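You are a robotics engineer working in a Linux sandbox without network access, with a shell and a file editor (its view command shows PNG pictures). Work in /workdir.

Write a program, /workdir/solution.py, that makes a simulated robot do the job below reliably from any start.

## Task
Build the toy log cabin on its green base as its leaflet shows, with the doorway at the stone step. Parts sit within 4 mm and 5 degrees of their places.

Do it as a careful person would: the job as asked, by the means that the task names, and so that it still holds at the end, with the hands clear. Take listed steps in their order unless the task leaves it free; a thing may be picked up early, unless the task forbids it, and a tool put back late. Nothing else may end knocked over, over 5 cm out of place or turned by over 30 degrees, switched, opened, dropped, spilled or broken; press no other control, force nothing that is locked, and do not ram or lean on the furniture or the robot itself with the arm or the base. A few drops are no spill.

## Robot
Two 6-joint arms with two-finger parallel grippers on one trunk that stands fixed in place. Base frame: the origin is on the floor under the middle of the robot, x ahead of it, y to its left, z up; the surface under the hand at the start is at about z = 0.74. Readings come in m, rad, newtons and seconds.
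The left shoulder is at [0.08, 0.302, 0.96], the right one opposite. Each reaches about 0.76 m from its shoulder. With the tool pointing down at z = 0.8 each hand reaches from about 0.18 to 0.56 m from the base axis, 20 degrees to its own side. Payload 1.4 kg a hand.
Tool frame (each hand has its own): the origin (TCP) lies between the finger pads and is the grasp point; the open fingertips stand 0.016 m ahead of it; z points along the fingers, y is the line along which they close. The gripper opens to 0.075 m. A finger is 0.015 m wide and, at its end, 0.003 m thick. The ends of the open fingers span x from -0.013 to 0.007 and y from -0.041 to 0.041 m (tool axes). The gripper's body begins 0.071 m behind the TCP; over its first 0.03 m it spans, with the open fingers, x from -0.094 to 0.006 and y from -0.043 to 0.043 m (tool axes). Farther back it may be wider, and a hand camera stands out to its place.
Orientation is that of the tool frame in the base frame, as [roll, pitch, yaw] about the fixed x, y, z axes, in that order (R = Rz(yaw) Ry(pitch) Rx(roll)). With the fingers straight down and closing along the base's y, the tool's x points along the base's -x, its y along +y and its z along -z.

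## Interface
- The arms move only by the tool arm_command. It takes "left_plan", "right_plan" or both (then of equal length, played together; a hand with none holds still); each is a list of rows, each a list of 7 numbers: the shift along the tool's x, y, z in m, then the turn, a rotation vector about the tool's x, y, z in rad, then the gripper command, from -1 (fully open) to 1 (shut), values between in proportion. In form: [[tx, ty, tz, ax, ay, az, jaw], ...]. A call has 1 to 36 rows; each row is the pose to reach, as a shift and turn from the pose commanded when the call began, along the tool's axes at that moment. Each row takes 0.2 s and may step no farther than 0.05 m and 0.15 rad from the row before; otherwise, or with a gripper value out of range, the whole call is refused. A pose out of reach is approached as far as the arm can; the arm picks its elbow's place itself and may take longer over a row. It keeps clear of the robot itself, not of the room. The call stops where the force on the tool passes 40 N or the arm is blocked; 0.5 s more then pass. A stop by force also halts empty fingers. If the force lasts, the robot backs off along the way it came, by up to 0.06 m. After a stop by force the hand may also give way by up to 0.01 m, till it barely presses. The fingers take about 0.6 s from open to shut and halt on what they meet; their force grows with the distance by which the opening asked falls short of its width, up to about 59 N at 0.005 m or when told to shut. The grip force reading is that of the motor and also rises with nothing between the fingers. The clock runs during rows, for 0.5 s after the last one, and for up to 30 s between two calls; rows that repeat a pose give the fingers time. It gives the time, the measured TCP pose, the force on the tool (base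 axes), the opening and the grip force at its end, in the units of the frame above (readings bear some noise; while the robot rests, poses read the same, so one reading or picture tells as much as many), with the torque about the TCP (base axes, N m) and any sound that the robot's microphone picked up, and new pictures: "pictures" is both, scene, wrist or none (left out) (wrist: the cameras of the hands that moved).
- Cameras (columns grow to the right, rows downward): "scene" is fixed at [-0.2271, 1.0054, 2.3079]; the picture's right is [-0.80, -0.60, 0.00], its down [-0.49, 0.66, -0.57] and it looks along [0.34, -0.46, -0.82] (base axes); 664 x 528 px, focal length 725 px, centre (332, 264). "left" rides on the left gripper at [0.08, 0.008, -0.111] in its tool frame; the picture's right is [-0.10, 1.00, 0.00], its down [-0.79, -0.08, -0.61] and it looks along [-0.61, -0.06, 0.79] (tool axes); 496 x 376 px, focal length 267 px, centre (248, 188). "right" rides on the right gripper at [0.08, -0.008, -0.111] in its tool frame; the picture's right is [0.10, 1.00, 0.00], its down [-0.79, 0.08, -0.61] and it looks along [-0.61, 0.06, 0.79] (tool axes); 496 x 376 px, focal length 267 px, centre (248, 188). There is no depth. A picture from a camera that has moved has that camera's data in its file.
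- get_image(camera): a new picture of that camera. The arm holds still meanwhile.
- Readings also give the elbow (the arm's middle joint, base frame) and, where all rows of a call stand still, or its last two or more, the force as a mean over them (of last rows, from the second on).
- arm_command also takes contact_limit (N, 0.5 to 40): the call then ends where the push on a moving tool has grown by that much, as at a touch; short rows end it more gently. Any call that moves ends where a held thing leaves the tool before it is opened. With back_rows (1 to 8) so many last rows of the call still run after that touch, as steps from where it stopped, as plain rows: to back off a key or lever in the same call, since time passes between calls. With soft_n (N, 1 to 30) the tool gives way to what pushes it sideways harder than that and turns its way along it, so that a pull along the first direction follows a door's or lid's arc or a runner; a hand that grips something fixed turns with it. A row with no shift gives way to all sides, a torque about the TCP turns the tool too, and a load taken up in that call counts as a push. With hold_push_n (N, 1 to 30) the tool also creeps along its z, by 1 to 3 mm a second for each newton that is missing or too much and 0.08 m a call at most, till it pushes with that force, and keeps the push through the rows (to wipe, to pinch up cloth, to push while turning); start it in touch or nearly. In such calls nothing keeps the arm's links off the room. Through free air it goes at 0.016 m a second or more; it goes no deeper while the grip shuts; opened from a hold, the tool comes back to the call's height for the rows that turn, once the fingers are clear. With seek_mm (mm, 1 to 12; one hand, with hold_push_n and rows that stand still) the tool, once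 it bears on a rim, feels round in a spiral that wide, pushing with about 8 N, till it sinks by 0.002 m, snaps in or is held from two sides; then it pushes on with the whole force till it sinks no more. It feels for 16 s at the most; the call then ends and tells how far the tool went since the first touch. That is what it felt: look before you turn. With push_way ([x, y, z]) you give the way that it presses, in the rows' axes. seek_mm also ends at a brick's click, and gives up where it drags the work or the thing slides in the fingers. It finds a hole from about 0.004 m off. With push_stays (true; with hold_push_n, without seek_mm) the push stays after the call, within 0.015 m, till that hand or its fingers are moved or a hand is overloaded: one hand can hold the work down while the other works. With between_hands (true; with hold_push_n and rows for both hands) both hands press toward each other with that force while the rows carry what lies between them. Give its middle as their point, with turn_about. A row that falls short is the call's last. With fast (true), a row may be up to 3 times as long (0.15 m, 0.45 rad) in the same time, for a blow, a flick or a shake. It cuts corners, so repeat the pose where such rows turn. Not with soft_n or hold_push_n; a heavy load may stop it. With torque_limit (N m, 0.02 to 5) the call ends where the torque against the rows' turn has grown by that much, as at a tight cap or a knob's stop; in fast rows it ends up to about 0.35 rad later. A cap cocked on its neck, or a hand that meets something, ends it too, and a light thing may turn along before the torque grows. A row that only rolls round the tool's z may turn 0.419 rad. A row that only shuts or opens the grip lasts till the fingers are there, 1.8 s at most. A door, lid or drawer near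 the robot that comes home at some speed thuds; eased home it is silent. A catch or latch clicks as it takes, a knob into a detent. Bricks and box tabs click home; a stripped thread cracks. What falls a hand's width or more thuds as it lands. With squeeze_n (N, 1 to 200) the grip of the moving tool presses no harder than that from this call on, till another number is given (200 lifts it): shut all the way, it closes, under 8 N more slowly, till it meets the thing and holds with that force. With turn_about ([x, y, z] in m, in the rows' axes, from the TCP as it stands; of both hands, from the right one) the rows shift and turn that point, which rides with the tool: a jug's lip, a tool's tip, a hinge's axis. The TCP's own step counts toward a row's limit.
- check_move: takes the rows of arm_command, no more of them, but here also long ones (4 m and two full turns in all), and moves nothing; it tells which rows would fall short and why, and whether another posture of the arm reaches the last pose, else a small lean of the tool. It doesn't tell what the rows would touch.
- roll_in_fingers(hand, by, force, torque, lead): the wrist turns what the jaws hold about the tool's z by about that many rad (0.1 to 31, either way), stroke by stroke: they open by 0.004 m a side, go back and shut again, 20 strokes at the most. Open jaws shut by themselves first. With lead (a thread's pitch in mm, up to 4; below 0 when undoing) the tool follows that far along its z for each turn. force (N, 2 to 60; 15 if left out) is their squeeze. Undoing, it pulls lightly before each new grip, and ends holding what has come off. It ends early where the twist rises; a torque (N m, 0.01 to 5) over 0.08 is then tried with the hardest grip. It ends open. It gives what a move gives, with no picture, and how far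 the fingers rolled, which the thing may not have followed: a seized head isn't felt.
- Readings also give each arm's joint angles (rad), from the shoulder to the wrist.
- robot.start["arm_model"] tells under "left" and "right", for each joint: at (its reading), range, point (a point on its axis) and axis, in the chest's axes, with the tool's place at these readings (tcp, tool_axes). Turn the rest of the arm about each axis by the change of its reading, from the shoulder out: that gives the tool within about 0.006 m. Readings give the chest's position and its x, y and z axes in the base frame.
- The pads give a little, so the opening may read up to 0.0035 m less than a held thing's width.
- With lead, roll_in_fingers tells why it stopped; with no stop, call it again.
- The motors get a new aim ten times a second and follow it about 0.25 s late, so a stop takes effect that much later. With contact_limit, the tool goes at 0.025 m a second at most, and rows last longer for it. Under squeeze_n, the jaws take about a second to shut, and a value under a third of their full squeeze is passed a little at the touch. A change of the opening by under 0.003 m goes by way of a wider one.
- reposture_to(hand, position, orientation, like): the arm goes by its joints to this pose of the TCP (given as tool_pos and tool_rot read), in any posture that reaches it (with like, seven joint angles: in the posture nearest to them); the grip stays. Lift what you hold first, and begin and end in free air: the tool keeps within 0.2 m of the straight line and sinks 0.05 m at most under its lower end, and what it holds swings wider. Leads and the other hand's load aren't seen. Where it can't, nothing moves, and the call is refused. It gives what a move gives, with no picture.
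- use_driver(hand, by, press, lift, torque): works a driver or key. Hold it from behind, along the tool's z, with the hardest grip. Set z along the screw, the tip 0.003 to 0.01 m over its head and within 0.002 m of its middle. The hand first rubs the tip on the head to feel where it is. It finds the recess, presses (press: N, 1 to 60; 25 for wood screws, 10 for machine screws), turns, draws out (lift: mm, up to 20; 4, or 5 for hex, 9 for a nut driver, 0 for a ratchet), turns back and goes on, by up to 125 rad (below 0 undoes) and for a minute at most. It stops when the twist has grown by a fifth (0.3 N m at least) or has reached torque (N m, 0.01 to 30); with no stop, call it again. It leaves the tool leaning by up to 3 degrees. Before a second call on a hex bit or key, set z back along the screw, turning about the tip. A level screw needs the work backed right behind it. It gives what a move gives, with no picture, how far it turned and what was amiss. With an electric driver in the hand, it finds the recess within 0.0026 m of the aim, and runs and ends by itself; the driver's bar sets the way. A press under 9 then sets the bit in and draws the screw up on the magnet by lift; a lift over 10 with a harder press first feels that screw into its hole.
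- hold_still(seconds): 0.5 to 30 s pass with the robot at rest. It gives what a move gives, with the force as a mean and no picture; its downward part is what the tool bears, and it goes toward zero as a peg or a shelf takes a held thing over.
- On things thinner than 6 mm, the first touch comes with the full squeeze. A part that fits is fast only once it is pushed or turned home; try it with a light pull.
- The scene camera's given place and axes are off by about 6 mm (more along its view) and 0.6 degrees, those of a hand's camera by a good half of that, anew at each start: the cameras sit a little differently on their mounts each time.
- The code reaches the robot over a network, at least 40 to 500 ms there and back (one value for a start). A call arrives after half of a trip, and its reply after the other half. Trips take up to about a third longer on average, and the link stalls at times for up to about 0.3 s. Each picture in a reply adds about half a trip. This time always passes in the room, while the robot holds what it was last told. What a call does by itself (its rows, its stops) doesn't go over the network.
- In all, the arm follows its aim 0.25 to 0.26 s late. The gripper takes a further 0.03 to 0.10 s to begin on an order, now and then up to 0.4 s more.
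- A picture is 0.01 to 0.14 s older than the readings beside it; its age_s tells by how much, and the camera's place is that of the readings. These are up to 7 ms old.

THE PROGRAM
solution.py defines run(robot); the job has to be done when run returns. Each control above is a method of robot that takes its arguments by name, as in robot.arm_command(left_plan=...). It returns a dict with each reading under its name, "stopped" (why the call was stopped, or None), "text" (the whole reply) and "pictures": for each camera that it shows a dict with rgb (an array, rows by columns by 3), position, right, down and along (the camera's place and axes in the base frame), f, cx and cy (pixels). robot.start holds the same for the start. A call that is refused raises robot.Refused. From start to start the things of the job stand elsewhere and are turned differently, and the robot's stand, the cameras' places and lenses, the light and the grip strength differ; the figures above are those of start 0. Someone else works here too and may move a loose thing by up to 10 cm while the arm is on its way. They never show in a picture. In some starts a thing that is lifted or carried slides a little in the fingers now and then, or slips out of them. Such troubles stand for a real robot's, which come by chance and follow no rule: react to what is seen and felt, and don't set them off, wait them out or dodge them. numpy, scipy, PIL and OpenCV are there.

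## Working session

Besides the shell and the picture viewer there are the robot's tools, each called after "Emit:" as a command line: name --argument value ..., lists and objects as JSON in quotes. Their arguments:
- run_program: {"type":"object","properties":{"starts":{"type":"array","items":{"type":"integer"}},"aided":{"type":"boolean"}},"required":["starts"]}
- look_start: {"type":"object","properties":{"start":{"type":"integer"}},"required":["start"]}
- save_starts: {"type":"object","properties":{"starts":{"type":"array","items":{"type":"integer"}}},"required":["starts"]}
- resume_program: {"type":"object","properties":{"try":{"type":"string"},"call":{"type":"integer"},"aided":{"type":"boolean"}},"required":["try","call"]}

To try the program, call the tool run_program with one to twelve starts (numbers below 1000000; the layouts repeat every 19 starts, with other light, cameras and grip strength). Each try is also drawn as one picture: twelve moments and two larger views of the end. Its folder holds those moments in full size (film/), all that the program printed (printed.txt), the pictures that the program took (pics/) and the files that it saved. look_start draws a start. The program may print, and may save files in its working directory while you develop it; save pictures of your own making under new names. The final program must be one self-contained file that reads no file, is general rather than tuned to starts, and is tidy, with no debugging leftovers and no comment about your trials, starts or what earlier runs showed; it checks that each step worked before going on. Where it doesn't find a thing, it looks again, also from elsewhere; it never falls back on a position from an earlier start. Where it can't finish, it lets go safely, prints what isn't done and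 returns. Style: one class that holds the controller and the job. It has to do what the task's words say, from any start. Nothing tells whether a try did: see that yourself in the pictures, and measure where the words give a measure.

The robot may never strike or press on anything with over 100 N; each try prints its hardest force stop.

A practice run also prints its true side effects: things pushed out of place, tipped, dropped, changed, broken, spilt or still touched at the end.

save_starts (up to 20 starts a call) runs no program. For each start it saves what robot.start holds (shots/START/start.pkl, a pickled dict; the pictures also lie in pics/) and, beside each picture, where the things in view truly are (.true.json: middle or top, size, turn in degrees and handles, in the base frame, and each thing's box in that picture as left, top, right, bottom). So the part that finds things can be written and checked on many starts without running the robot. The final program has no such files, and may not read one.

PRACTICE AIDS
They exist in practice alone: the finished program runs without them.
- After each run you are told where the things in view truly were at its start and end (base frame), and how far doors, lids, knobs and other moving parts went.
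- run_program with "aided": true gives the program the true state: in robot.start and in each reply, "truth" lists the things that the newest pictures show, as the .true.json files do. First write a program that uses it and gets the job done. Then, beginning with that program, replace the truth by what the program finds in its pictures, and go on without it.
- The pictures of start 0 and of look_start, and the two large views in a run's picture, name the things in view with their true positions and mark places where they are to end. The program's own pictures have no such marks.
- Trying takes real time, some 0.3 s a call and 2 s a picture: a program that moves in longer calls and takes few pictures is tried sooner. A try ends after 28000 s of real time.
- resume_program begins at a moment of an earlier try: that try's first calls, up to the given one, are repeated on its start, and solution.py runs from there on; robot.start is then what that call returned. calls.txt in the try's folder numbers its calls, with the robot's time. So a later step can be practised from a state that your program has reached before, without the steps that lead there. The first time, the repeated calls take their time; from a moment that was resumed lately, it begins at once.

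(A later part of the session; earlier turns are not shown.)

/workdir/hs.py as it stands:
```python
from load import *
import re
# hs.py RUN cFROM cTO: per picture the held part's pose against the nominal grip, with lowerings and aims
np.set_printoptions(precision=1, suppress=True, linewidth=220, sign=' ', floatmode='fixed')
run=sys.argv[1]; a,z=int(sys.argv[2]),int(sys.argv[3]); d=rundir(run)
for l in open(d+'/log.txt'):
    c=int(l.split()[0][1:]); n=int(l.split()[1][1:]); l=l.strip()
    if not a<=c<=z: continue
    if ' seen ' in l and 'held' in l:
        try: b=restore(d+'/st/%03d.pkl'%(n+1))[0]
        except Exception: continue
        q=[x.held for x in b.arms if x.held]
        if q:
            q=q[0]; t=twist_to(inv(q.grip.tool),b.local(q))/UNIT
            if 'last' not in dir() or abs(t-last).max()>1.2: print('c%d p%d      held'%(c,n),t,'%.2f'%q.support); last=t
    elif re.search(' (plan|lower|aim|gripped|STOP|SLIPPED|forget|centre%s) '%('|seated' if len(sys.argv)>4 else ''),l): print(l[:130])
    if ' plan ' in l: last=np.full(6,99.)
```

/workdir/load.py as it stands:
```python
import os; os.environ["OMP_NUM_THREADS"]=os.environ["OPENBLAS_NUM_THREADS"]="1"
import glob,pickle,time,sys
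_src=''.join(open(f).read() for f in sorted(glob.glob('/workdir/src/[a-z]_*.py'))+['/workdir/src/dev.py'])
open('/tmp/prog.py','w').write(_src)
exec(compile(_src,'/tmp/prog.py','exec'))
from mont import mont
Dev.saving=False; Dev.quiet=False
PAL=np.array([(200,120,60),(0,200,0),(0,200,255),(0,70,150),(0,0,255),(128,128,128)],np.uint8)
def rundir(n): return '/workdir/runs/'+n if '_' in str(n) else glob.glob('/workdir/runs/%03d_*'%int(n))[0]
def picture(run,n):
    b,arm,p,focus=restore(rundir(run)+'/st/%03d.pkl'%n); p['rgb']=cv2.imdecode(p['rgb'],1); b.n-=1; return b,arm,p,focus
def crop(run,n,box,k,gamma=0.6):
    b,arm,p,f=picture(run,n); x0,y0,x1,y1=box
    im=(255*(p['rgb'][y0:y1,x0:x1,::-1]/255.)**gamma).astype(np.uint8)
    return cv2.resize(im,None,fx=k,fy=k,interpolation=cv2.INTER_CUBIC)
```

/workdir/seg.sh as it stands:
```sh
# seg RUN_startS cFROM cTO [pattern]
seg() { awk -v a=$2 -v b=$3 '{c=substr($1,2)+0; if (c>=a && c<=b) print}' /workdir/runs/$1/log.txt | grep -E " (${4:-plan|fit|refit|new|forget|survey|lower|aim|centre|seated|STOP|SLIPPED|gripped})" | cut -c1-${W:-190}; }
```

```bash
cd /workdir && cat runs/018_start44/printed.txt | head -30; ls runs/018_start44/film; python3 hs.py 018_start44 479 1338 s | head -220
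```

```text
pictures 440 calls 1338 clock 2952.8 real 5417 parts 18
00_0s.png
01_52s.png
02_157s.png
03_252s.png
04_395s.png
05_749s.png
06_925s.png
07_1287s.png
08_1591s.png
09_1970s.png
10_2689s.png
11_2953s.png
c479 p197 seated ridge beam [ 0.5  0.2  0.1  0.7  0.9 -0.2] [0.967, -0.725] 0.7
c479 p197 plan roof panel right 4.8 [0.54, -0.301] (0, -15, 90, 50, 0, 0) seat 15
c482 p198 gripped 4.8 of 5.4
c483 p199      held [ 0.1 -0.8 -2.9 -0.5 -0.3 -0.1] 0.68
c498 p203 forget chimney
c500 p204 lower [0.395, -1.294] [ 0.4  0.7  0.4  0.4  0.  -0. ] 0.88
c500 p204 centre [-0.4 -1.3 -0.  -0.  -0.  -0.1]
c502 p205 centre [-0.3 -1.2 -0.  -0.   0.  -0.1]
c504 p206 centre [-0.3 -1.2  0.  -0.   0.  -0. ]
c506 p207 seated roof panel [ 0.3  1.1 -0.7  0.1 -0.1  0.1] [-0.011, 0.151] 0.85
c506 p207 plan roof panel right 1.8 [0.682, -0.345] (0, 0, 90, 40, 0, 0) seat 16
c509 p208 gripped 4.8 of 5.4
c510 p209      held [ 0.1  1.2 -2.3  0.4 -0.4 -0.1] 0.77
c518 p212 lower [-0.421, 0.422] [-0.7  0.5  2.6  1.7  0.8  0.4] 0.76
c518 p212 aim 0 [-0.421, 0.422] [0.25, -1.0]
c525 p215 lower [0.8, -0.924] [ 2.2 -7.3  5.8 -0.5  0.1 -0.4] 0.68
c525 p215 aim 0 [1.05, -1.924] [0.25, 1.25]
c535 p218 lower [0.031, -0.121] [ 0.1 -1.   2.5 -0.9  0.1  0.3] 0.59
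c535 p218 centre [-0.4 -3.2 -0.   0.  -0.  -0. ]
c537 p219 centre [-0.1 -1.8 -0.   0.   0.  -0.6]
c539 p220 centre [-0.  -1.5 -0.   0.   0.  -0.5]
c543 p222 seated roof panel [ 0.1  1.2  0.8 -0.6 -0.1  0.3] [-0.057, 0.213] 0.81
c544 p223 seated roof panel [ 1.1  1.5 -1.   0.5  0.2  0.3] [-0.144, -0.338] 0.89
c544 p223 seated roof panel [ 0.3  0.6  1.1  0.6 -0.   0.5] [0.468, 0.371] 0.75
c545 p224 seated roof panel [ 0.6  1.5 -0.5  0.4  0.2  0.2] [0.388, 0.204] 0.77
c545 p224 plan chimney left 1.9 [0.637, 0.248] (0, 0, 0, 30, 0, 0) seat 17
c549 p226 plan chimney left 1.5 [0.635, 0.248] (0, 0, 0, 30, 0, 0) seat 17
c553 p227 gripped 25.7 of 26.0
c554 p228      held [-0.2 -3.0  1.4 -0.2  0.1  0.1] 1.00
c574 p233 lower [-0.674, 0.67] [-1.1  1.4 12.9  1.7  1.9  1.5] 0.93
c574 p233 aim 0 [-0.674, 0.67] [0.0, -0.5]
c590 p237 aim 0 [-0.595, 1.261] [0.0, -0.5]
c614 p242 lower [0.945, -0.08] [ 1.4  0.1 11.1  1.2  1.6 -1.8] 0.93
c614 p242 aim 0 [0.945, -0.58] [-0.25, -0.75]
c639 p246 aim 0 [4.253, -4.681] [0.0, -0.75]
c662 p251 lower [-1.538, 1.459] [ 2.1 -1.5 16.9  0.5  2.3 -1.3] 0.93
c662 p251 aim 0 [-1.538, 0.709] [-0.25, -0.75]
c685 p255 aim 0 [1.735, -0.862] [-0.25, -0.75]
c710 p260 lower [0.546, 0.276] [ 5.4 -6.  16.9 -0.9  2.8 -2.3] 0.93
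c710 p260 aim 0 [0.296, -0.474] [-0.25, -1.25]
c734 p264 aim 0 [2.988, -3.783] [-0.25, -1.25]
c759 p268 aim 0 [-2.67, 2.854] [-0.25, -1.25]
c765 p272 lower [0.42, 1.641] [ 0.7  1.9  0.5 -0.1  0.   1. ] 0.92
c768 p274 seated roof panel [ 2.3  3.  -1.8  0.3  0.5 -0.2] [0.221, -0.761] 0.86
c768 p274 seated roof panel [2.5 1.6 1.7 0.1 0.4 0.4] [0.657, 0.019] 0.63
c769 p275 seated roof panel [ 2.2  3.  -2.1  0.2  0.2  0.1] [-0.09, -0.414] 0.87
c769 p275 plan roof panel right 5.1 [0.521, -0.029] (0, -15, 90, 50, 0, 0) seat 15
c775 p277 gripped 5.1 of 5.4
c776 p278      held [ 0.1  0.4  0.2 -1.5 -0.3 -0.0] 0.79
c802 p283 lower [0.295, -1.001] [-0.5  0.   0.3 -0.3  0.2  0.1] 0.9
c802 p283 centre [-1.2 -3.  -0.   0.  -0.  -0.2]
c804 p284 centre [-1.1 -3.  -0.   0.  -0.  -0.1]
c806 p285 centre [-1. -3. -0.  0. -0. -0.]
c810 p287 seated roof panel [ 0.8  3.  -1.8  0.   0.1 -0.1] [-0.134, -0.216] 0.89
c810 p287 plan chimney right 0.3 [0.349, -0.039] (0, 0, 0, 20, 0, 0) seat 17
c817 p288 gripped 25.7 of 26.0
c818 p289      held [ 5.7  0.2  0.4  0.1  2.2 -0.2] 0.93
c831 p294 lower [0.202, -0.113] [-0.6 -0.4  5.9 -1.3  1.5 -0.7] 0.94
c838 p296 lower [-0.598, -0.808] [-0.4 -0.8  2.1 -1.6  1.8 -0.1] 0.91
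c838 p296 centre [ 5.  -1.9 -0.   0.  -0.   0.1]
c840 p297 centre [ 3.3 -1.8 -0.   0.  -0.  -0.2]
c842 p298 centre [ 2.5 -1.4 -0.   0.  -0.  -0.1]
c846 p300 seated roof panel [ 0.3  3.3 -1.5 -0.4 -0.1 -0.3] [0.493, 0.535] 0.79
c846 p300 seated roof panel [ 2.1  2.1  1.3 -0.5 -0.2 -0.3] [-0.846, -0.168] 0.89
c846 p300 seated chimney [-2.9  1.8 -1.5 -0.3  0.8 -0.1] [-1.2] 0.94
c847 p301 seated roof panel [-0.5  3.7 -1.8 -0.1 -0.3 -0.7] [0.054, 0.192] 0.91
c847 p301 seated roof panel [ 1.6  2.9  2.9  0.9  1.1 -0.2] [2.124, 0.588] 0.79
c847 p301 seated chimney [-3.7  1.7 -0.7 -1.2  0.9 -0.3] [-0.4] 0.84
c848 p302 seated roof panel [-0.7  4.3 -1.1 -0.3 -0.3 -0.4] [0.897, 0.67] 0.9
c848 p302 seated roof panel [ 1.5  2.8  2.2 -0.4  0.4 -0.6] [0.709, 0.585] 0.74
c848 p302 seated chimney [-4.1  1.1  0.5 -0.4  0.1 -0.2] [0.7] 0.95
c848 p302 plan chimney right 3.9 [0.485, -0.04] (0, 0, 0, 20, 0, 0) [0.35, -0.04]
c854 p303 gripped 25.5 of 26.0
c855 p304      held [ 1.7  0.3 -0.6  0.2 -1.6 -0.2] 0.94
c862 p307 lower [-1.277, 0.474] [-1.9  1.5 -0.7  0.8  1.  -0.4] 0.98
c864 p308 plan roof panel right 5.0 [0.522, -0.032] (0, -15, 90, 50, 0, 0) seat 15
c868 p309 gripped 5.1 of 5.4
c869 p310      held [ 0.0  4.8 -0.1  0.6  0.0  0.1] 0.74
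c891 p315 lower [0.926, -0.426] [ 3.   0.3  1.3  1.4 -0.1  0.1] 0.76
c891 p315 centre [-3.5 -2.9 -0.  -0.   0.   0.5]
c893 p316 centre [-2.4 -2.3 -0.  -0.   0.   0.4]
c895 p317 centre [-2.2 -2.3 -0.  -0.   0.   0.4]
c899 p319 seated roof panel [ 1.6  2.7 -1.7  0.3 -0.3 -0.2] [0.128, 0.233] 0.84
c899 p319 plan roof panel left 0.0 [0.453, -0.05] (0, 0, 90, 0, 0, 0) seat 16
c904 p320 gripped 5.1 of 5.4
c905 p321      held [-0.2  2.5 -0.8  1.2  0.5 -0.1] 0.76
c917 p325      held [ 0.1  1.7 -0.9 -1.4 -0.6  0.2] 0.77
c917 p325 lower [-0.234, -0.055] [ 1.  -6.9  7.7 -0.1 -0.8  0.8] 0.77
c917 p325 aim 0 [-0.234, -0.055] [0.25, 0.75]
c925 p328 lower [-0.344, -0.094] [-0.1 -4.1  4.1  0.4 -1.3 -0.6] 0.68
c925 p328 aim 0 [-0.094, 0.656] [0.25, -1.25]
c941 p332 lower [-0.302, -0.749] [-0.3 -5.8  6.6  3.  -0.6  0.5] 0.67
c941 p332 aim 0 [-0.052, -1.999] [0.5, 1.5]
c966 p337 lower [-0.079, 0.281] [-0.  -1.   3.   4.4  0.5 -0.3] 0.5
c966 p337 centre [-0.4 -4.6 -0.  -0.  -0.   1.7]
c968 p338 centre [-0.  -4.1 -0.  -0.  -0.   1.3]
c970 p339 centre [ 0.  -3.6 -0.  -0.  -0.   0.9]
c974 p341 seated roof panel [-1.6 -0.2  0.1 -0.3  0.5  0.9] [2.935, 0.553] 1.0
c974 p341 seated roof panel [ 0.1  1.2  4.2  3.   1.1 -0.4] [3.304, 2.536] 0.73
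c975 p342 seated roof panel [-2.   0.3 -0.4  0.1  0.4  0.8] [2.281, -0.009] 0.83
c975 p342 seated roof panel [-0.1  1.8  3.4  4.3  1.3 -0.6] [2.761, 1.787] 0.91
c976 p343 seated roof panel [-2.3 -0.4  0.3 -0.1  0.4  1. ] [3.04, 0.434] 0.76
c976 p343 seated roof panel [-0.7  1.1  3.2  4.2  1.3 -0.3] [2.643, 1.826] 0.9
c977 p344 seated roof panel [-2.4 -1.  -0.2  0.3  0.7  0.7] [2.802, -0.363] 0.86
c977 p344 seated roof panel [-0.4 -0.2  3.   4.2  1.5 -0.4] [2.667, 1.489] 0.68
c977 p344 plan roof panel right 5.5 [0.528, -0.032] (0, 0, 90, 55, 0, 0) seat 15
c984 p346 gripped 4.9 of 5.4
c985 p347      held [ 0.1  1.7 -0.1 -1.5 -0.1 -0.0] 0.69
c1008 p352      held [-0.1  1.8  0.0 -0.3  1.5 -0.1] 0.90
c1008 p352 lower [-0.213, -1.089] [ 0.1 -1.   8.6 -0.3  1.4 -0.4] 0.9
c1008 p352 aim 0 [-0.213, -1.089] [0.0, 1.0]
c1017 p355      held [-0.0  2.1  0.1  1.3  0.7 -0.0] 0.82
c1021 p356      held [-0.2  2.2  0.1  2.0  2.0 -0.0] 0.76
c1021 p356 lower [-0.277, -0.885] [0.3 2.  7.7 2.7 0.5 0.5] 0.76
c1021 p356 aim 0 [-0.277, 0.115] [0.25, 1.25]
c1030 p358      held [-0.0  2.2  0.1  2.2  0.7 -0.0] 0.89
c1044 p361 lower [0.752, -1.521] [0.5 0.9 6.5 3.8 1.3 0.5] 0.83
c1044 p361 aim 0 [1.002, -0.271] [-0.25, 1.75]
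c1065 p365      held [-0.3  2.6  0.3  4.1  2.8 -0.2] 0.84
c1065 p365 lower [-0.397, -0.306] [-0.8  0.6  5.2  4.5  1.4 -0.1] 0.84
c1065 p365 aim 0 [-0.647, 1.444] [0.5, 1.5]
c1066 p366      held [-0.1  2.4  0.2  3.7  1.2 -0.1] 0.83
c1083 p369 lower [-0.216, -1.112] [-0.9  1.4  5.4  3.9  1.4  0.3] 0.9
c1083 p369 aim 0 [0.284, 0.388] [0.0, -2.0]
c1102 p373 lower [-0.678, 0.231] [-0.8  4.2  4.5  4.2  1.8  0.4] 0.9
c1102 p373 aim 0 [-0.678, -1.769] [0.5, 1.75]
c1125 p378 lower [0.03, -0.769] [ 0.4  3.3  8.1  4.4 -0.3  0.2] 0.87
c1125 p378 aim 0 [0.53, 0.981] [1.25, -1.75]
c1150 p383 lower [-1.051, -0.662] [-1.2  1.3  4.6  4.2  1.6 -0.2] 0.89
c1150 p383 aim 0 [0.199, -2.412] [-1.25, 1.5]
c1179 p388 lower [0.485, -1.583] [ 0.7 -0.5  5.9  4.4  0.4  0.2] 0.93
c1179 p388 aim 0 [-0.765, -0.083] [0.75, 1.75]
c1181 p390 forget chimney
c1187 p392 lower [0.482, 0.82] [ 0.9  0.7 -0.6  0.9 -0.5 -0.3] 0.66
c1190 p394 seated ridge beam [-1.1 -0.5 -2.   0.1 -0.6 -0.3] [-2.262, -1.181] 0.9
c1191 p395 plan roof panel right 6.8 [0.389, -0.2] (0, -15, 90, 50, 0, 0) seat 15
c1192 p396 forget chimney
c1194 p396 gripped 5.2 of 5.4
c1195 p397      held [ 0.1  0.0 -3.1 -0.3 -0.0  0.0] 0.70
c1196 p398      held [ 0.1  0.2 -3.6  2.0 -0.3 -0.2] 0.84
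c1209 p402      held [-0.0  0.6 -4.0  4.5  0.4 -0.0] 0.82
c1209 p402 lower [-0.878, 0.571] [-1.5  2.4  3.9  4.7  0.6 -0.2] 0.82
c1209 p402 aim 0 [-0.878, 0.571] [0.25, -0.5]
c1225 p405      held [ 0.2  0.6 -3.8  4.3 -1.0 -0.2] 0.87
c1234 p407 lower [-1.39, 1.877] [-0.5  3.9  4.5  4.   0.2  0.2] 0.8
c1234 p407 aim 0 [-1.14, 1.377] [0.5, -0.75]
c1235 p408      held [ 0.2  0.9 -4.0  5.8 -0.5 -0.1] 0.87
c1253 p411 lower [-0.325, 0.408] [-0.6  4.7  3.3  4.5  0.1 -0.3] 0.79
c1253 p411 aim 0 [0.175, -0.342] [0.5, -1.25]
c1273 p415 lower [-0.714, -0.018] [-0.1  0.6  2.2  2.8  0.1  0. ] 0.73
c1273 p415 centre [-0.   0.5 -0.  -0.  -0.   0. ]
c1275 p416 seated roof panel [ 0.1  0.4 -0.5 -0.3 -0.2  0.2] [0.172, 0.348] 0.92
c1277 p418 plan roof panel left 0.0 [0.448, -0.05] (0, 0, 90, 0, 0, 0) seat 16
c1281 p419 gripped 5.3 of 5.4
c1282 p420      held [-0.3  1.1 -0.0  0.4  0.7 -0.0] 0.84
c1291 p423      held [ 0.1  1.0  0.1 -0.1 -0.7 -0.1] 0.65
c1291 p423 lower [0.919, -0.333] [ 4.8 -1.8  5.6  2.7 -1.8 -0.3] 0.65
c1291 p423 aim 0 [0.919, -0.333] [-0.5, 0.5]
c1302 p426 lower [-0.846, -0.906] [ 0.5 -1.1  2.3  4.  -0.1 -0.3] 0.54
c1302 p426 centre [ 0.1 -1.8 -0.  -0.   0.   1.3]
c1304 p427 centre [ 0.6 -1.6 -0.  -0.  -0.   0.7]
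c1306 p428 centre [ 0.2 -1.2 -0.  -0.  -0.   0.2]
c1308 p429 seated roof panel [-1.1  0.4 -0.7 -0.1 -0.7 -0.6] [0.014, 0.189] 1.0
c1308 p429 seated roof panel [ 0.3  0.5  0.3 -0.4  0.5 -0.9] [-0.011, 0.343] 0.63
c1309 p430 seated roof panel [-1.7  0.9 -0.7  0.1 -0.6 -1.1] [0.077, -0.154] 0.83
c1309 p430 seated roof panel [-0.   0.7 -0.1  0.1  0.8 -1.2] [-0.111, -0.335] 0.72
c1309 p430 plan chimney right 0.3 [0.348, -0.041] (0, 0, 0, 20, 0, 0) seat 17
c1314 p431 gripped 25.2 of 26.0
c1315 p432      held [ 0.8 -0.0 -1.8  0.1 -1.4  0.0] 0.93
c1326 p435 lower [0.082, 0.113] [ 0.8  0.3  8.3 -0.2 -1.8  1.3] 0.91
c1332 p437 lower [0.391, 0.324] [ 0.3  0.2 -0.5  0.  -2.6 -0.1] 0.99
c1332 p437 centre [-1.5 -1.5  0.  -0.   0.   0.1]
c1334 p438 centre [-0.4 -0.4  0.   0.   0.  -0. ]
c1336 p439 seated roof panel [-1.5  0.8 -0.7 -0.3 -0.8 -1.3] [-0.186, 0.034] 0.84
c1336 p439 seated roof panel [-0.  -0.4 -0.6 -0.4  0.2 -1.4] [-1.175, -0.214] 0.83
c1336 p439 seated chimney [ 0.8  0.5 -1.3  0.1 -0.8  0.3] [-0.8] 0.93
c1337 p440 seated roof panel [-1.9  1.8 -0.5  0.  -0.8 -1.6] [0.282, 0.211] 0.86
c1337 p440 seated roof panel [-0.3  0.6  1.9  0.7  1.6 -1.3] [2.417, 1.072] 0.69
c1337 p440 seated chimney [ 1.6  1.   0.   0.8 -0.9 -0.8] [0.6] 0.84
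```

```bash
cd /workdir && . ./seg.sh; seg 018_start44 553 640 "miss|drive|lower|aim|travel" | cut -c1-170 | head -150
```

```text
c554 p227 drive 6 [ 1 -1 -1  1  1  1] [ 0.2 -5.1  6.  -9.7  3.8  2.4] 
c554 p228 travel 6 0
c555 p228 drive 34 [ 1 -1  1 -1 -1 -1] [ 5.3  7.5 -2.5  3.8  1.9 -3.3] 
c555 p229 miss [ 1.3 -1.2 -4.6 -1.3 -0.7  0.8] [ 4.2 -4.  -2.3 -0.8 -0.5  0.4]
c555 p229 miss [ 1.3 -1.2 -4.6 -1.3 -0.7  0.8] [ 4.2 -4.  -2.3 -0.8 -0.5  0.4]
c556 p229 drive 2 [ 0  1  0 -1  0 -1] [ -0.   -6.9   0.  -23.1   0.   -0.5] 
c556 p229 miss [-2.7  3.  -1.6 -0.6  0.1  1. ] [-6.4  7.2 -0.8 -0.4  0.   0.5]
c557 p229 drive 2 [0 0 0 1 0 0] [-0.   0.   0.  -7.2 -0.  -0. ] 
c557 p229 miss [-0.3  0.7  7.9 -1.7 -0.8  1.1] [-2.2  3.2  3.9 -0.5 -0.1  0.6]
c558 p229 drive 2 [ 0 -1  0  0  1  1] [ -0.    0.7   0.    0.   -4.  -10.3] 
c558 p229 miss [ 2.  -1.5  4.  -1.8 -1.5 -0.8] [ 4.2 -3.   2.  -0.7 -0.6 -0.4]
c559 p229 drive 2 [ 0 -1  0 -1  0 -1] [-0.   5.2 -0.   4.9 -0.   1.5] 
c559 p229 miss [-0.3  0.5  0.1 -1.2 -0.7 -0.2] [-0.7  1.2  0.  -0.6 -0.3 -0.1]
c560 p229 drive 1 [0 0 0 0 0 0] [-0.  0. -0.  0. -0. -0.] 
c560 p230 miss [-1.1  0.8 -1.6 -1.  -0.6 -0.1] [-2.5  1.8 -0.8 -0.6 -0.3 -0. ]
c560 p230 miss [-1.1  0.8 -1.6 -1.  -0.6 -0.1] [-2.5  1.8 -0.8 -0.6 -0.3 -0. ]
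c561 p230 drive 2 [0 0 0 1 0 1] [ 0.  -0.   0.   9.4  0.   0.4] 
c561 p230 miss [ 1.9 -2.  -0.5 -1.7 -1.3 -0.4] [ 4.8 -5.1 -0.2 -0.9 -0.7 -0.2]
c562 p230 drive 2 [ 0  0  0 -1  0 -1] [ 0.   0.  -0.  10.  -0.  -1.5] 
c562 p230 miss [-0.8  0.8 -5.3 -1.  -0.5 -0.1] [-1.   1.  -2.6 -0.7 -0.4 -0. ]
c563 p230 drive 2 [0 1 0 0 1 1] [-0.   5.3 -0.  -0.   2.5  0.8] 
c563 p230 miss [-0.9  0.6  2.3 -1.6 -1.1 -0.9] [-2.7  1.8  1.2 -0.7 -0.5 -0.4]
c564 p230 drive 2 [ 0 -1  0  1 -1 -1] [ -0.  -10.    0.   -0.4   3.8  -0.6] 
c564 p230 miss [-0.9  0.2 -5.2 -1.1 -0.3  0.2] [-1.3 -0.5 -2.6 -0.8 -0.3  0.1]
c565 p230 drive 2 [ 0  1  0  0 -1  1] [ -0.  -11.6   0.   -0.   -1.1   2.6] 
c565 p230 miss [ 0.2  0.1 -3.  -1.2 -0.8 -0. ] [ 1.1 -0.3 -1.5 -0.7 -0.5 -0. ]
c566 p230 drive 2 [ 0  0  0  0  0 -1] [ 0.  -0.  -0.   0.   0.   1.6] 
c566 p230 miss [-0.5  0.1 -3.8 -1.2 -0.5  0.2] [-0.6 -0.5 -1.9 -0.7 -0.4  0.1]
c567 p230 drive 2 [0 1 0 0 0 1] [ 0.   5.9  0.  -0.  -0.  -2.4] 
c568 p230 drive 1 [0 0 0 0 0 0] [-0. -0. -0.  0. -0. -0.] 
c568 p231 miss [-1.3  0.3  0.6 -1.4 -0.8  0.1] [-3.3  0.8  0.3 -0.7 -0.4  0.1]
c568 p231 miss [-1.3  0.3  0.6 -1.4 -0.8  0.1] [-3.3  0.8  0.3 -0.7 -0.4  0.1]
c569 p231 drive 2 [0 0 0 0 1 1] [-0.   0.   0.   0.   0.7 -1.1] 
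c569 p231 miss [ 0.1 -0.4  1.2 -1.6 -1.5 -1.3] [ 0.  -0.7  0.6 -0.8 -0.7 -0.7]
c570 p231 drive 1 [0 0 0 0 0 0] [ 0.  0. -0.  0. -0.  0.] 
c570 p232 miss [ 0.7 -0.8  2.1 -1.7 -1.9 -1.5] [ 1.5 -1.6  1.  -0.8 -0.9 -0.7]
c571 p232 drive 2 [0 1 0 0 0 0] [ -0.  -11.5   0.   -0.   -0.   -0. ] 
c572 p232 drive 2 [0 1 0 0 0 0] [ 0. -8.  0. -0.  0.  0.] 
c573 p232 drive 2 [0 1 0 0 0 0] [ 0.  -5.4 -0.   0.  -0.  -0. ] 
c574 p232 drive 1 [0 0 0 0 0 0] [-0. -0. -0.  0.  0.  0.] 
c574 p233 lower [-0.674, 0.67] [-1.1  1.4 12.9  1.7  1.9  1.5] 0.93
c574 p233 aim 0 [-0.674, 0.67] [0.0, -0.5]
c575 p233 drive 4 [ 0  1 -1  1  0  0] [ -0.   12.5 -26.8  15.4  -0.   -0. ] 
c575 p234 miss [ 0.5 -1.7 -2.7 -2.1 -2.1 -1.6] [ 1.5 -4.7 -1.3 -1.2 -1.2 -0.8]
c575 p234 miss [ 0.5 -1.7 -2.7 -2.1 -2.1 -1.6] [ 1.5 -4.7 -1.3 -1.2 -1.2 -0.8]
c576 p234 drive 2 [ 0  1  0  0 -1 -1] [-0.  -0.2 -0.   0.   5.1  7.8] 
c576 p234 miss [-0.2 -0.4 -1.8 -1.9 -1.3  1.1] [-0.3 -1.4 -0.9 -1.  -0.7  0.5]
c577 p234 drive 2 [ 0  1  0  0 -1 -1] [ 0.  -5.3  0.  -0.   0.1 -4.6] 
c577 p234 miss [ 0.1 -0.3 -0.4 -1.9 -1.2  1.9] [ 0.3 -0.9 -0.2 -1.  -0.6  1. ]
c578 p234 drive 1 [0 0 0 0 0 0] [-0. -0. -0.  0.  0. -0.] 
c578 p235 miss [-1.5  0.2 -5.  -1.5 -0.7  2. ] [-3.3 -0.3 -2.5 -0.9 -0.5  1. ]
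c578 p235 miss [-1.5  0.2 -5.  -1.5 -0.7  2. ] [-3.3 -0.3 -2.5 -0.9 -0.5  1. ]
c579 p235 drive 2 [0 1 0 0 0 1] [-0. 12. -0. -0. -0. -1.] 
c579 p235 miss [-2.5  2.7 -0.  -1.5 -1.4  1. ] [-6.3  6.6 -0.  -0.7 -0.7  0.5]
c580 p235 drive 2 [0 0 0 1 0 1] [ 0.  -0.  -0.   9.9  0.   8.3] 
c580 p235 miss [-0.7  1.6 -5.9 -1.5 -1.6  0.4] [-1.   3.  -2.9 -1.  -1.   0.2]
c581 p235 drive 2 [ 0  1  0  1  0 -1] [-0.  17.2 -0.  16.1 -0.  -5.2] 
c581 p235 miss [-0.8  0.4  1.2 -2.3 -1.9  1.2] [-2.1  1.3  0.6 -1.1 -0.9  0.6]
c582 p235 drive 2 [ 0 -1  1 -1  0  1] [ -0.   24.6 -45.4  35.    0.   -4.5] 
c582 p235 miss [ 0.8 -1.1 -0.  -2.7 -2.3  1. ] [ 2.  -2.6 -0.  -1.3 -1.2  0.5]
c583 p235 drive 4 [ 0 -1  1 -1  0  1] [  0.   10.8 -18.5  13.3   0.    3.5] 
c583 p235 miss [ 0.7 -0.4  0.6 -2.5 -2.3  0.6] [ 1.7 -1.   0.3 -1.2 -1.1  0.3]
c584 p235 drive 2 [ 0 -1  1 -1  0 -1] [ -0.   12.1 -27.8  16.8  -0.   -1.9] 
c584 p235 miss [-0.2  0.3 -1.4 -2.3 -1.9  1.1] [-0.4  0.5 -0.7 -1.2 -1.   0.5]
c585 p235 drive 2 [0 0 0 0 0 0] [-0. -0.  0. -0. -0.  0.] 
c585 p236 miss [-0.6 -0.4 -4.3 -2.1 -1.7  1.1] [-1.1 -1.8 -2.2 -1.2 -1.   0.5]
c585 p236 miss [-0.6 -0.4 -4.3 -2.1 -1.7  1.1] [-1.1 -1.8 -2.2 -1.2 -1.   0.5]
c586 p236 drive 2 [ 0  0  1 -1  0  1] [ 0.   0.  10.3 -3.7  0.  -4.2] 
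c586 p236 miss [ 0.7 -0.9  9.7 -3.  -2.9  0.4] [ 0.5 -0.7  4.8 -1.1 -1.1  0.2]
c587 p236 drive 4 [ 0 -1  0  0 -1 -1] [  0.  -12.8   0.   -0.   -2.4   3.9] 
c587 p236 miss [-0.5  1.8 -7.  -1.3 -1.5  1. ] [-0.4  3.2 -3.5 -1.  -1.   0.5]
c588 p236 drive 2 [0 1 0 0 1 1] [-0.  -7.   0.   0.  -7.7 -4.1] 
c588 p236 miss [ 3.5 -3.1  4.1 -2.9 -3.2 -0.3] [ 8.2 -6.9  2.1 -1.3 -1.5 -0.2]
c589 p236 drive 2 [ 0 -1  0 -1  0 -1] [ 0.  -4.8  0.  -2.1  0.   0.6] 
c589 p236 miss [-0.   0.  -1.3 -1.9 -1.9  0.5] [ 0.1 -0.2 -0.7 -1.  -1.   0.3]
c590 p236 drive 1 [0 0 0 0 0 0] [-0.  0.  0.  0. -0. -0.] 
c590 p237 miss [ 0.6 -1.8  2.8 -2.3 -2.3  0.7] [ 1.3 -4.1  1.4 -1.1 -1.   0.4]
c590 p237 aim 0 [-0.595, 1.261] [0.0, -0.5]
c591 p237 drive 5 [ 0  1 -1  1  0  1] [  0.    8.9 -19.4   3.9  -0.    5.5] 
c591 p238 miss [ 0.4 -1.4 -1.1 -2.2 -2.4  0.4] [ 1.2 -3.7 -0.6 -1.2 -1.2  0.2]
c591 p238 miss [ 0.4 -1.4 -1.1 -2.2 -2.4  0.4] [ 1.2 -3.7 -0.6 -1.2 -1.2  0.2]
c592 p238 drive 2 [ 0  0  0  0 -1 -1] [ 0.  -0.  -0.   0.   2.   7.4] 
c592 p238 miss [ 1.  -0.9 -2.  -2.  -1.9  2.2] [ 2.8 -2.6 -1.  -1.1 -1.   1.1]
c593 p238 drive 2 [ 0  1  0 -1  1  1] [-0.  -4.3 -0.   3.3  0.7 -5.9] 
c593 p238 miss [-0.8  0.3 -3.4 -1.8 -1.8  1. ] [-1.5  0.2 -1.7 -1.  -1.   0.5]
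c594 p238 drive 2 [0 1 0 0 0 1] [ 0.  -3.4  0.   0.  -0.  -1.2] 
c594 p238 miss [ 1.4 -1.2  1.  -2.3 -2.6  0.6] [ 3.4 -2.9  0.5 -1.1 -1.3  0.3]
c595 p238 drive 2 [ 0  0  0 -1  0 -1] [-0.   0.   0.  -9.5  0.  -3.9] 
c595 p238 miss [-1.2  0.7  3.8 -2.1 -2.1  1.1] [-3.5  2.4  1.9 -0.9 -0.9  0.5]
c596 p238 drive 2 [ 0 -1  0  1  0  1] [  0.  -13.    0.   -0.2   0.    1.1] 
c596 p238 miss [ 1.4 -1.4 -2.8 -2.  -2.3  0.5] [ 3.9 -4.  -1.4 -1.1 -1.2  0.3]
c597 p238 drive 2 [ 0  0  0  0 -1 -1] [ 0.   0.   0.  -0.  -1.   7.8] 
c597 p238 miss [ 2.3 -1.3  2.1 -2.  -1.9  3.3] [ 5.5 -2.9  1.1 -0.9 -0.9  1.7]
c598 p238 drive 2 [ 0  0  0 -1  1  1] [-0.  -0.   0.  -6.9 -2.5 -2. ] 
c599 p238 drive 1 [0 0 0 0 0 0] [ 0.  0. -0.  0. -0.  0.] 
c599 p239 miss [ 2.  -2.4  8.9 -2.7 -3.1  0.4] [ 4.  -4.5  4.4 -1.  -1.2  0.2]
c599 p239 miss [ 2.  -2.4  8.9 -2.7 -3.1  0.4] [ 4.  -4.5  4.4 -1.  -1.2  0.2]
c600 p239 drive 4 [ 0 -1  0 -1  0 -1] [-0.   3.3 -0.   2.7 -0.  -9.4] 
c600 p239 miss [-0.7  0.5 -0.1 -1.6 -1.8  1. ] [-1.8  1.2 -0.1 -0.8 -0.9  0.5]
c601 p239 drive 2 [0 0 0 0 1 1] [-0.  -0.   0.  -0.   2.6  2.1] 
c601 p239 miss [-0.1 -0.4  1.  -1.9 -2.3 -0.4] [-0.3 -0.8  0.5 -0.9 -1.1 -0.2]
c602 p239 drive 1 [0 0 0 0 0 0] [-0.  0.  0.  0. -0.  0.] 
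c602 p240 miss [ 1.7 -2.9  6.5 -2.5 -3.2 -0.5] [ 3.5 -6.3  3.2 -1.  -1.4 -0.2]
c602 p240 miss [ 1.7 -2.9  6.5 -2.5 -3.2 -0.5] [ 3.5 -6.3  3.2 -1.  -1.4 -0.2]
c603 p240 drive 2 [ 0 -1  0 -1 -1 -1] [-0.   7.5 -0.   0.5 -3.8  0.2] 
c603 p240 miss [-0.1  0.6  2.2 -1.4 -2.4  0.7] [-0.6  1.9  1.1 -0.6 -1.1  0.4]
c604 p240 drive 2 [ 0 -1  0  0  1  1] [ 0.  -7.2  0.  -0.   1.2  2.5] 
c604 p240 miss [ 0.3 -0.4  0.1 -1.5 -2.6 -0.7] [ 0.8 -0.9  0.  -0.7 -1.3 -0.3]
c605 p240 drive 2 [ 0  0  0  0 -1 -1] [-0.   0.   0.  -0.   0.9  2.3] 
c605 p240 miss [ 1.2 -1.1  2.8 -1.7 -2.6  0.2] [ 2.6 -2.4  1.4 -0.7 -1.2  0.1]
c606 p240 drive 2 [ 0 -1  0  0 -1 -1] [0.  0.4 0.  0.  2.2 0.1] 
c606 p240 miss [ 0.6 -0.9  1.  -1.4 -1.7  2.2] [ 1.3 -2.1  0.5 -0.7 -0.8  1.1]
c607 p240 drive 2 [ 0  0  0 -1  1  1] [-0.  -0.   0.  -9.8 -2.9 -4.1] 
c607 p240 miss [ 0.5 -0.3  3.7 -1.4 -2.1  0.9] [ 0.8 -0.2  1.8 -0.6 -0.9  0.4]
c608 p240 drive 2 [ 0 -1  0  0  0 -1] [-0.   7.4 -0.   0.  -0.  -2.2] 
c608 p240 miss [ 0.4 -0.5  3.3 -1.4 -2.   1.3] [ 0.6 -0.8  1.6 -0.6 -0.9  0.7]
c609 p240 drive 2 [ 0 -1  0  0  0 -1] [ 0.   3.4 -0.   0.  -0.  -4.6] 
c610 p240 drive 1 [0 0 0 0 0 0] [ 0.  0.  0. -0. -0. -0.] 
c610 p241 miss [-0.9  0.   0.1 -1.1 -1.4  1.8] [-2.4  0.1  0.  -0.5 -0.7  0.9]
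c611 p241 drive 4 [0 1 0 0 0 0] [-0.  -8.6  0.  -0.  -0.  -0. ] 
c612 p241 drive 2 [0 1 0 0 0 0] [ 0.   1.1 -0.   0.   0.   0. ] 
c613 p241 drive 2 [0 1 0 0 0 0] [  0.  -11.2  -0.   -0.   -0.    0. ] 
c614 p241 drive 1 [0 0 0 0 0 0] [-0.  0. -0.  0. -0. -0.] 
c614 p242 lower [0.945, -0.08] [ 1.4  0.1 11.1  1.2  1.6 -1.8] 0.93
c614 p242 aim 0 [0.945, -0.58] [-0.25, -0.75]
c615 p242 drive 5 [ 0  1 -1  1  0  1] [ -0.   -4.6  11.9 -11.3  -0.    2.8] 
c615 p243 miss [-1.8  0.2 -1.7 -1.3 -1.8  1.6] [-4.3  0.2 -0.8 -0.7 -1.   0.8]
c615 p243 miss [-1.8  0.2 -1.7 -1.3 -1.8  1.6] [-4.3  0.2 -0.8 -0.7 -1.   0.8]
c616 p243 drive 2 [0 1 0 0 0 1] [ 0.   6.8  0.   0.   0.  -0.6] 
c616 p243 miss [ 1.9 -2.2  5.6 -2.3 -3.4  0.1] [ 4.  -4.4  2.8 -0.9 -1.5  0.1]
c617 p243 drive 2 [ 0 -1  0 -1  0 -1] [-0.   7.  -0.  10.2  0.  -1.7] 
c617 p243 miss [ 1.2 -2.2  4.  -2.2 -3.1  0.5] [ 2.5 -4.7  2.  -0.9 -1.4  0.2]
c618 p243 drive 2 [ 0 -1  0 -1  0  1] [-0.   1.8 -0.   5.9 -0.   4.9] 
c618 p243 miss [ 0.3 -0.4 -0.5 -1.5 -3.  -0.3] [ 0.8 -1.1 -0.3 -0.8 -1.5 -0.1]
c619 p243 drive 2 [ 0  0  0  0 -1 -1] [ 0.   0.  -0.   0.  -2.6  3.1] 
c619 p243 miss [ 0.   1.  -1.4 -1.2 -2.7  0.6] [ 0.3  2.3 -0.7 -0.6 -1.4  0.3]
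c620 p243 drive 2 [0 0 0 0 1 1] [ 0.   0.  -0.   0.   3.6  0.1] 
c620 p243 miss [-0.7  0.  -1.6 -1.5 -2.7 -0.5] [-1.5 -0.3 -0.8 -0.8 -1.4 -0.2]
c621 p243 drive 2 [0 0 0 0 0 1] [-0.  -0.  -0.   0.  -0.  -1.1] 
c621 p243 miss [ -2.3   3.  -10.3  -0.5  -2.1  -0.8] [-4.1  5.6 -5.1 -0.7 -1.4 -0.4]
c622 p243 drive 4 [0 1 0 1 0 0] [-0.   4.8 -0.   6.3 -0.   0. ] 
c623 p243 drive 1 [0 0 0 0 0 0] [ 0.  0. -0.  0. -0. -0.] 
c623 p244 miss [ -2.4   1.8 -11.6  -0.8  -2.4  -1. ] [-4.2  2.3 -5.8 -0.9 -1.6 -0.5]
c623 p244 miss [ -2.4   1.8 -11.6  -0.8  -2.4  -1. ] [-4.2  2.3 -5.8 -0.9 -1.6 -0.5]
c624 p244 drive 4 [ 0 -1  1 -1 -1 -1] [ -0.  -19.6  35.6 -12.2   0.   -0.1] 
c624 p244 miss [ 2.1 -1.5 -0.7 -1.6 -3.   0.9] [ 5.4 -3.9 -0.3 -0.8 -1.5  0.5]
c625 p244 drive 2 [ 0  0  0 -1  0 -1] [-0.  -0.  -0.   0.9  0.   1.3] 
c625 p244 miss [-1.   1.  -5.  -0.9 -1.9  1.5] [-1.7  1.4 -2.5 -0.6 -1.2  0.7]
c626 p244 drive 2 [0 1 0 0 1 1] [ 0.  13.7 -0.   0.   0.2 -2. ] 
c626 p244 miss [-2.7  3.1 -1.4 -0.9 -2.3  0.3] [-6.6  7.5 -0.7 -0.5 -1.2  0.2]
```

```bash
cd /workdir && cat src/c_arms.py; cat seg.sh
```

```text
# The arms. Their readings list seven joints, of which six move.

JOINTS = [0, 1, 3, 4, 5, 6]
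DOWN = turned('y', 180)
STRIDE, CREEP = 0.042, 0.009
LEAST_BEND, TRAVEL_BEND = 0.55, 0.8
SHOULDER = np.eye(6)[1]
SIGHT = np.linspace((70, 0, -95, 5), (20, 0, -20, 5), 4) * MM
SAG = np.array([1, 4, 3, 0, 0, 0]) * 1e-3
PLAY = np.array([2, 3, 0.5, 6, 5, 13]) * 1e-3
DRIFT = np.array([3, 3, 4, 6, 6, 7]) * 1e-3
ARM_ERRORS = np.r_[[0.04] * 6, [1e-4, 0.02, 0.02, 0.04, 0.04, 1e-4], PLAY / 3 + 1e-3, DRIFT]


def squared_up(columns, position):
    left, _, right = np.linalg.svd(columns)
    result = pose(position)
    result[:3, :3] = left @ right
    return result


def arm_chain(start, name):
    model = start['arm_model'][name]
    chest = squared_up(np.transpose(start['chest axes']), start['chest position'])
    at, limits, points, axes = (np.array(model[key])[JOINTS] for key in ('at', 'range', 'point', 'axis'))
    points, axes = carry(chest, points), unit(axes @ chest[:3, :3].T)
    screws = np.zeros((6, 4, 4))
    screws[:, :3, :3], screws[:, :3, 3] = skew(axes), np.cross(points, axes)
    return Record(at=at, limits=limits + [0.1, -0.1], points=points, axes=axes, screws=screws,
                  tool=chest @ squared_up(np.transpose(model['tool_axes']), model['tcp']))


def camera_mount(side):
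    return squared_up([[-0.0977 * side, -0.7865, -0.6098], [0.9952, -0.0772 * side, -0.0599 * side],
                       [0, -0.6128, 0.7903]], [0.0804, 0.0077 * side, -0.1103])


def forward(chain, angles):
    """The tool's pose, its twist for each joint's turn (as columns), and a point on each joint."""
    turn = (angles - chain.at)[..., None, None]
    turns = np.eye(4) + np.sin(turn) * chain.screws + (1 - np.cos(turn)) * (chain.screws @ chain.screws)
    links = np.stack(list(accumulate(np.moveaxis(turns, -3, 0), np.matmul)), -3)
    tool = links[..., -1, :, :] @ chain.tool
    points = carry(links, chain.points[:, None])[..., 0, :]
    axes = (links[..., :3, :3] @ chain.axes[..., None])[..., 0]
    shifts = np.cross(axes, tool[..., None, :3, 3] - points)
    twists = np.concatenate([shifts @ tool[..., :3, :3], axes @ tool[..., :3, :3]], -1)
    return tool, np.swapaxes(twists, -1, -2), points


def joint_limits(chain, bend=LEAST_BEND):
    """The lowest and highest angles to use. With its elbow nearly straight an arm swings."""
    return np.maximum(chain.limits[:, 0], [-9, -9, bend, -9, -9, -9]), chain.limits[:, 1]


def inverse(chain, goals, bend):
    """The joint angles that come nearest to each tool pose, and whether they reach it."""
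    layout, goals = goals.shape[:-2], goals.reshape(-1, 4, 4)
    low, high = joint_limits(chain, bend)
    way = goals[:, :2, 3] - chain.points[0, :2]
    angles = np.tile([0, 0.7, 1.4, 0.8, 1.57, 0], (len(goals), 1))
    angles[:, 0] = np.arctan2(way[:, 1], way[:, 0]) * chain.axes[0, 2]
    weights = np.array([1, 1, 1, 0.3, 0.3, 0.3])
    busy, misses = np.arange(len(goals)), np.zeros((len(goals), 6))
    for _ in range(24):
        tool, twists, _ = forward(chain, angles[busy])
        misses[busy] = twist_to(tool, goals[busy]) * weights
        rows, miss = np.swapaxes(twists, 1, 2) * weights, misses[busy, :, None]
        rows *= np.where((rows @ miss)[..., 0] > 0, angles[busy] < high, angles[busy] > low)[..., None]
        step = np.linalg.solve(rows @ np.swapaxes(rows, 1, 2) + 2e-4 * np.eye(6), rows @ miss)[..., 0]
        size = abs(step).max(1)
        angles[busy] = np.clip(angles[busy] + step / np.maximum(1, size[:, None] / 0.4), low, high)
        busy = busy[size > 1e-4]
    return angles.reshape(*layout, 6), norm(misses, axis=1).reshape(layout) < 0.3 * MM


def joint_readings(chain, reply, name):
    """An arm's joint angles, refined by the finer reading of its tool's pose."""
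    angles = np.array(reply[name + '_joint angles'])[JOINTS]
    roll, pitch, yaw = pose(turn=np.diag(reply[name + '_tool_rot']))
    tool, twists, _ = forward(chain, angles)
    miss = twist_to(tool, pose(reply[name + '_tool_pos']) @ yaw @ pitch @ roll)
    rows = twists.T * [60, 60, 60, 1.5, 1.5, 1.5]
    return angles + np.linalg.solve(rows @ twists + np.eye(6), rows @ miss)


def dead_band(chain, angles):
    """How far a command has to lead each joint to move it. Friction grows with the load."""
    points = forward(chain, angles)[2][:, :2]
    return np.r_[5, 62 * norm(points[4] - points[1:3], axis=1), 17.5, 15.5, 13.5] * 1e-3


def jitter(angles):
    """How far each joint is apt to miss a small move."""
    return np.array([2.3, 6, 14 / min(angles[2], 1.6) ** 2, 3.5, 2.2, 2]) * 1e-3


def joint_steps(chain, start, end, step):
    """Joint angles from start to end, so close that the tool steps no farther than a row may."""
    speeds = forward(chain, np.linspace(start, end, 5))[1] @ (end - start)
    rows = max(norm(speeds[:, :3], axis=1).max() / step, norm(speeds[:, 3:], axis=1).max() / 0.14,
               abs(end - start)[2] / (0.14 * start[2] * end[2]))
    return list(np.linspace(start, end, int(rows + 0.99) + 1)[1:])


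def error_terms(chain, angles, lag):
    """How each joint's offset, sag, backlash and drift add to its reading."""
    tool, twists, _ = forward(chain, angles)
    return np.hstack([np.eye(6), np.diag(tool[2, :3] @ twists[:3]), -np.diag(lag), np.eye(6)])


def hand_pose(position, yaw, lean=0, roll=0):
    """A tool pose; at zero angles it points down with its camera toward -x. It leans toward +x."""
    return pose(position) @ turned('z', yaw) @ turned('x', roll) @ turned('y', -np.asarray(lean)) @ DOWN


def carry_balls(frames, balls):
    """Like carry, for balls (x, y, z, radius)."""
    points = carry(frames, balls[..., :3])
    return np.concatenate([points, np.broadcast_to(balls[..., 3:], (*points.shape[:-1], 1))], -1)


def part_balls(solid):
    """Points spread over the box round a part, as balls of no size."""
    x, y, z = zip(solid.low, solid.high)
    return np.array([(*point, 0) for point in product(np.linspace(*x, 9), np.linspace(*y, 3), z)])


def room_between(clouds, obstacles):
    """For several clouds of balls, the gap between each ball and the nearest (shape, pose)."""
    gaps = np.full(clouds.shape[:2], 0.05)
    low, high = (clouds[..., :3] - clouds[..., 3:]).min(1), (clouds[..., :3] + clouds[..., 3:]).max(1)
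    for solid, place in obstacles:
        corners = carry(place, solid.corners)
        near = ((corners.max(0) + 0.03 > low) & (corners.min(0) - 0.03 < high)).all(1)
        local = carry(inv(place), clouds[near, :, :3])
        for hull in solid.hulls:
            gaps[near] = np.minimum(gaps[near], -depth_in(hull, local) - clouds[near, :, 3])
    return gaps
# seg RUN_startS cFROM cTO [pattern]
seg() { awk -v a=$2 -v b=$3 '{c=substr($1,2)+0; if (c>=a && c<=b) print}' /workdir/runs/$1/log.txt | grep -E " (${4:-plan|fit|refit|new|forget|survey|lower|aim|centre|seated|STOP|SLIPPED|gripped})" | cut -c1-${W:-190}; }
```

```bash
cd /workdir && ls shots | head -3; f=$(ls shots/*/pics/*.true.json | head -1); head -c 900 $f; echo; cat rg.py; cat sl0.py | head -40
```

```text
0
1
10
{"time_s": 0.0, "things": [{"name": "cabin base", "centre": [0.345, 0.111, 0.756], "size": [0.22, 0.19, 0.032], "yaw": 86.0, "tilt": 0, "foot_top_z": [0.74, 0.772], "box": [0, 36, 192, 174]}, {"name": "short log", "centre": [0.348, 0.514, 0.75], "size": [0.054, 0.021, 0.019], "yaw": -112.0, "tilt": 0, "foot_top_z": [0.74, 0.759], "box": [369, 71, 416, 97]}, {"name": "short log", "centre": [0.283, 0.512, 0.75], "size": [0.054, 0.021, 0.019], "yaw": -173.0, "tilt": 0, "foot_top_z": [0.74, 0.759], "box": [391, 0, 416, 56]}, {"name": "long log", "centre": [0.301, 0.356, 0.75], "size": [0.164, 0.021, 0.019], "yaw": -87.0, "tilt": 0, "foot_top_z": [0.74, 0.759], "box": [206, 40, 339, 82]}, {"name": "medium log", "centre": [0.315, -0.046, 0.75], "size": [0.134, 0.021, 0.019], "yaw": -6.0, "tilt": 0, "foot_top_z": [0.74, 0.759], "box": [0, 102, 27, 150]}, {"name": "medium log", "centre": [0.338,
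from load import *
import os
np.set_printoptions(precision=1, suppress=True, linewidth=220, sign=' ', floatmode='fixed')
for d in sorted(glob.glob('runs/%s_*'%sys.argv[1])):
    r=os.path.basename(d)
    if r=='017_start2' or int(r.split('start')[1])%2!=int(sys.argv[2]): continue
    L=open(d+'/log.txt').read().split('\n'); seat=None
    for i,l in enumerate(L):
        if ' plan ' in l: seat=int(l.split()[-1]) if 'ridge' in l and 'seat' in l else None
        if seat and ' lower ' in l:
            n=int(l.split()[1][1:]); row=[]
            for k in (n-1,n):
                b,arm,p,f=picture(r,k); b.quiet=True; b.observe(arm,p,f); S=b.seats[seat]
                P=inv(b.place(b.base))@b.place(arm.held); P=P@min(arm.held.solid.symmetries,key=lambda t:norm(twist_to(S.place,P@t)[3:]))
                low=np.array([(-55,0,3.8),(55,0,3.8)])*MM
                e=(carry(P,low)-carry(S.place,low))/MM
                G=sorted([q for q in b.parts if q.kind=='gable'],key=lambda q:q.seat.place[0,3]); pt=np.array([(0,0,42.)])*MM
                g=np.array([(carry(b.local(q),pt)-carry(q.due,pt))[0,:2]/MM for q in G])
                row.append('dx %s dy %s z %s'%(e[:,0]-g[:,0],e[:,1]-g[:,1],e[:,2]))
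            cam=(inv(b.place(b.base))@b.place(arm.camera))[:3,3]
            print(r[9:],'p%d'%n,'MISS' if ' aim ' in L[i+1] else ' ok ',' | '.join(row),'| gx',g[:,0],'cam',(cam[:2]*1000).round().astype(int))
from load import *
import re
# change of the held pose between successive pictures with no contact between (lift -> after travel)
for d in sorted(glob.glob('runs/%s*'%sys.argv[1])):
    L=open(d+'/log.txt').read().split('\n'); out=[]
    for i,l in enumerate(L):
        if ' gripped ' in l:
            n=int(l.split()[1][1:])
            try: S=[restore(d+'/st/%03d.pkl'%k) for k in (n+1,n+2,n+3)]
            except Exception: continue
            if not all(s[1].held for s in S): continue
            P=[s[0].local(s[1].held) for s in S]; h=S[0][1].held; c=pose(h.grip.tool[:3,3]+h.grip.tool[:3,2]*.008)
            t=[twist_to(P[k]@c,P[k+1]@c)/UNIT for k in (0,1)]
            for k in (0,1):
                if abs(t[k][:3]).max()>1.6 or abs(t[k][3:]).max()>2.5: out.append('p%d %s %s %s %s sup %.2f'%(n+1+k,h.kind[:5],('lift','trav')[k],h.grip.label,t[k],S[k+1][1].held.support))
    print(d); print('\n'.join('   '+o for o in out))
```

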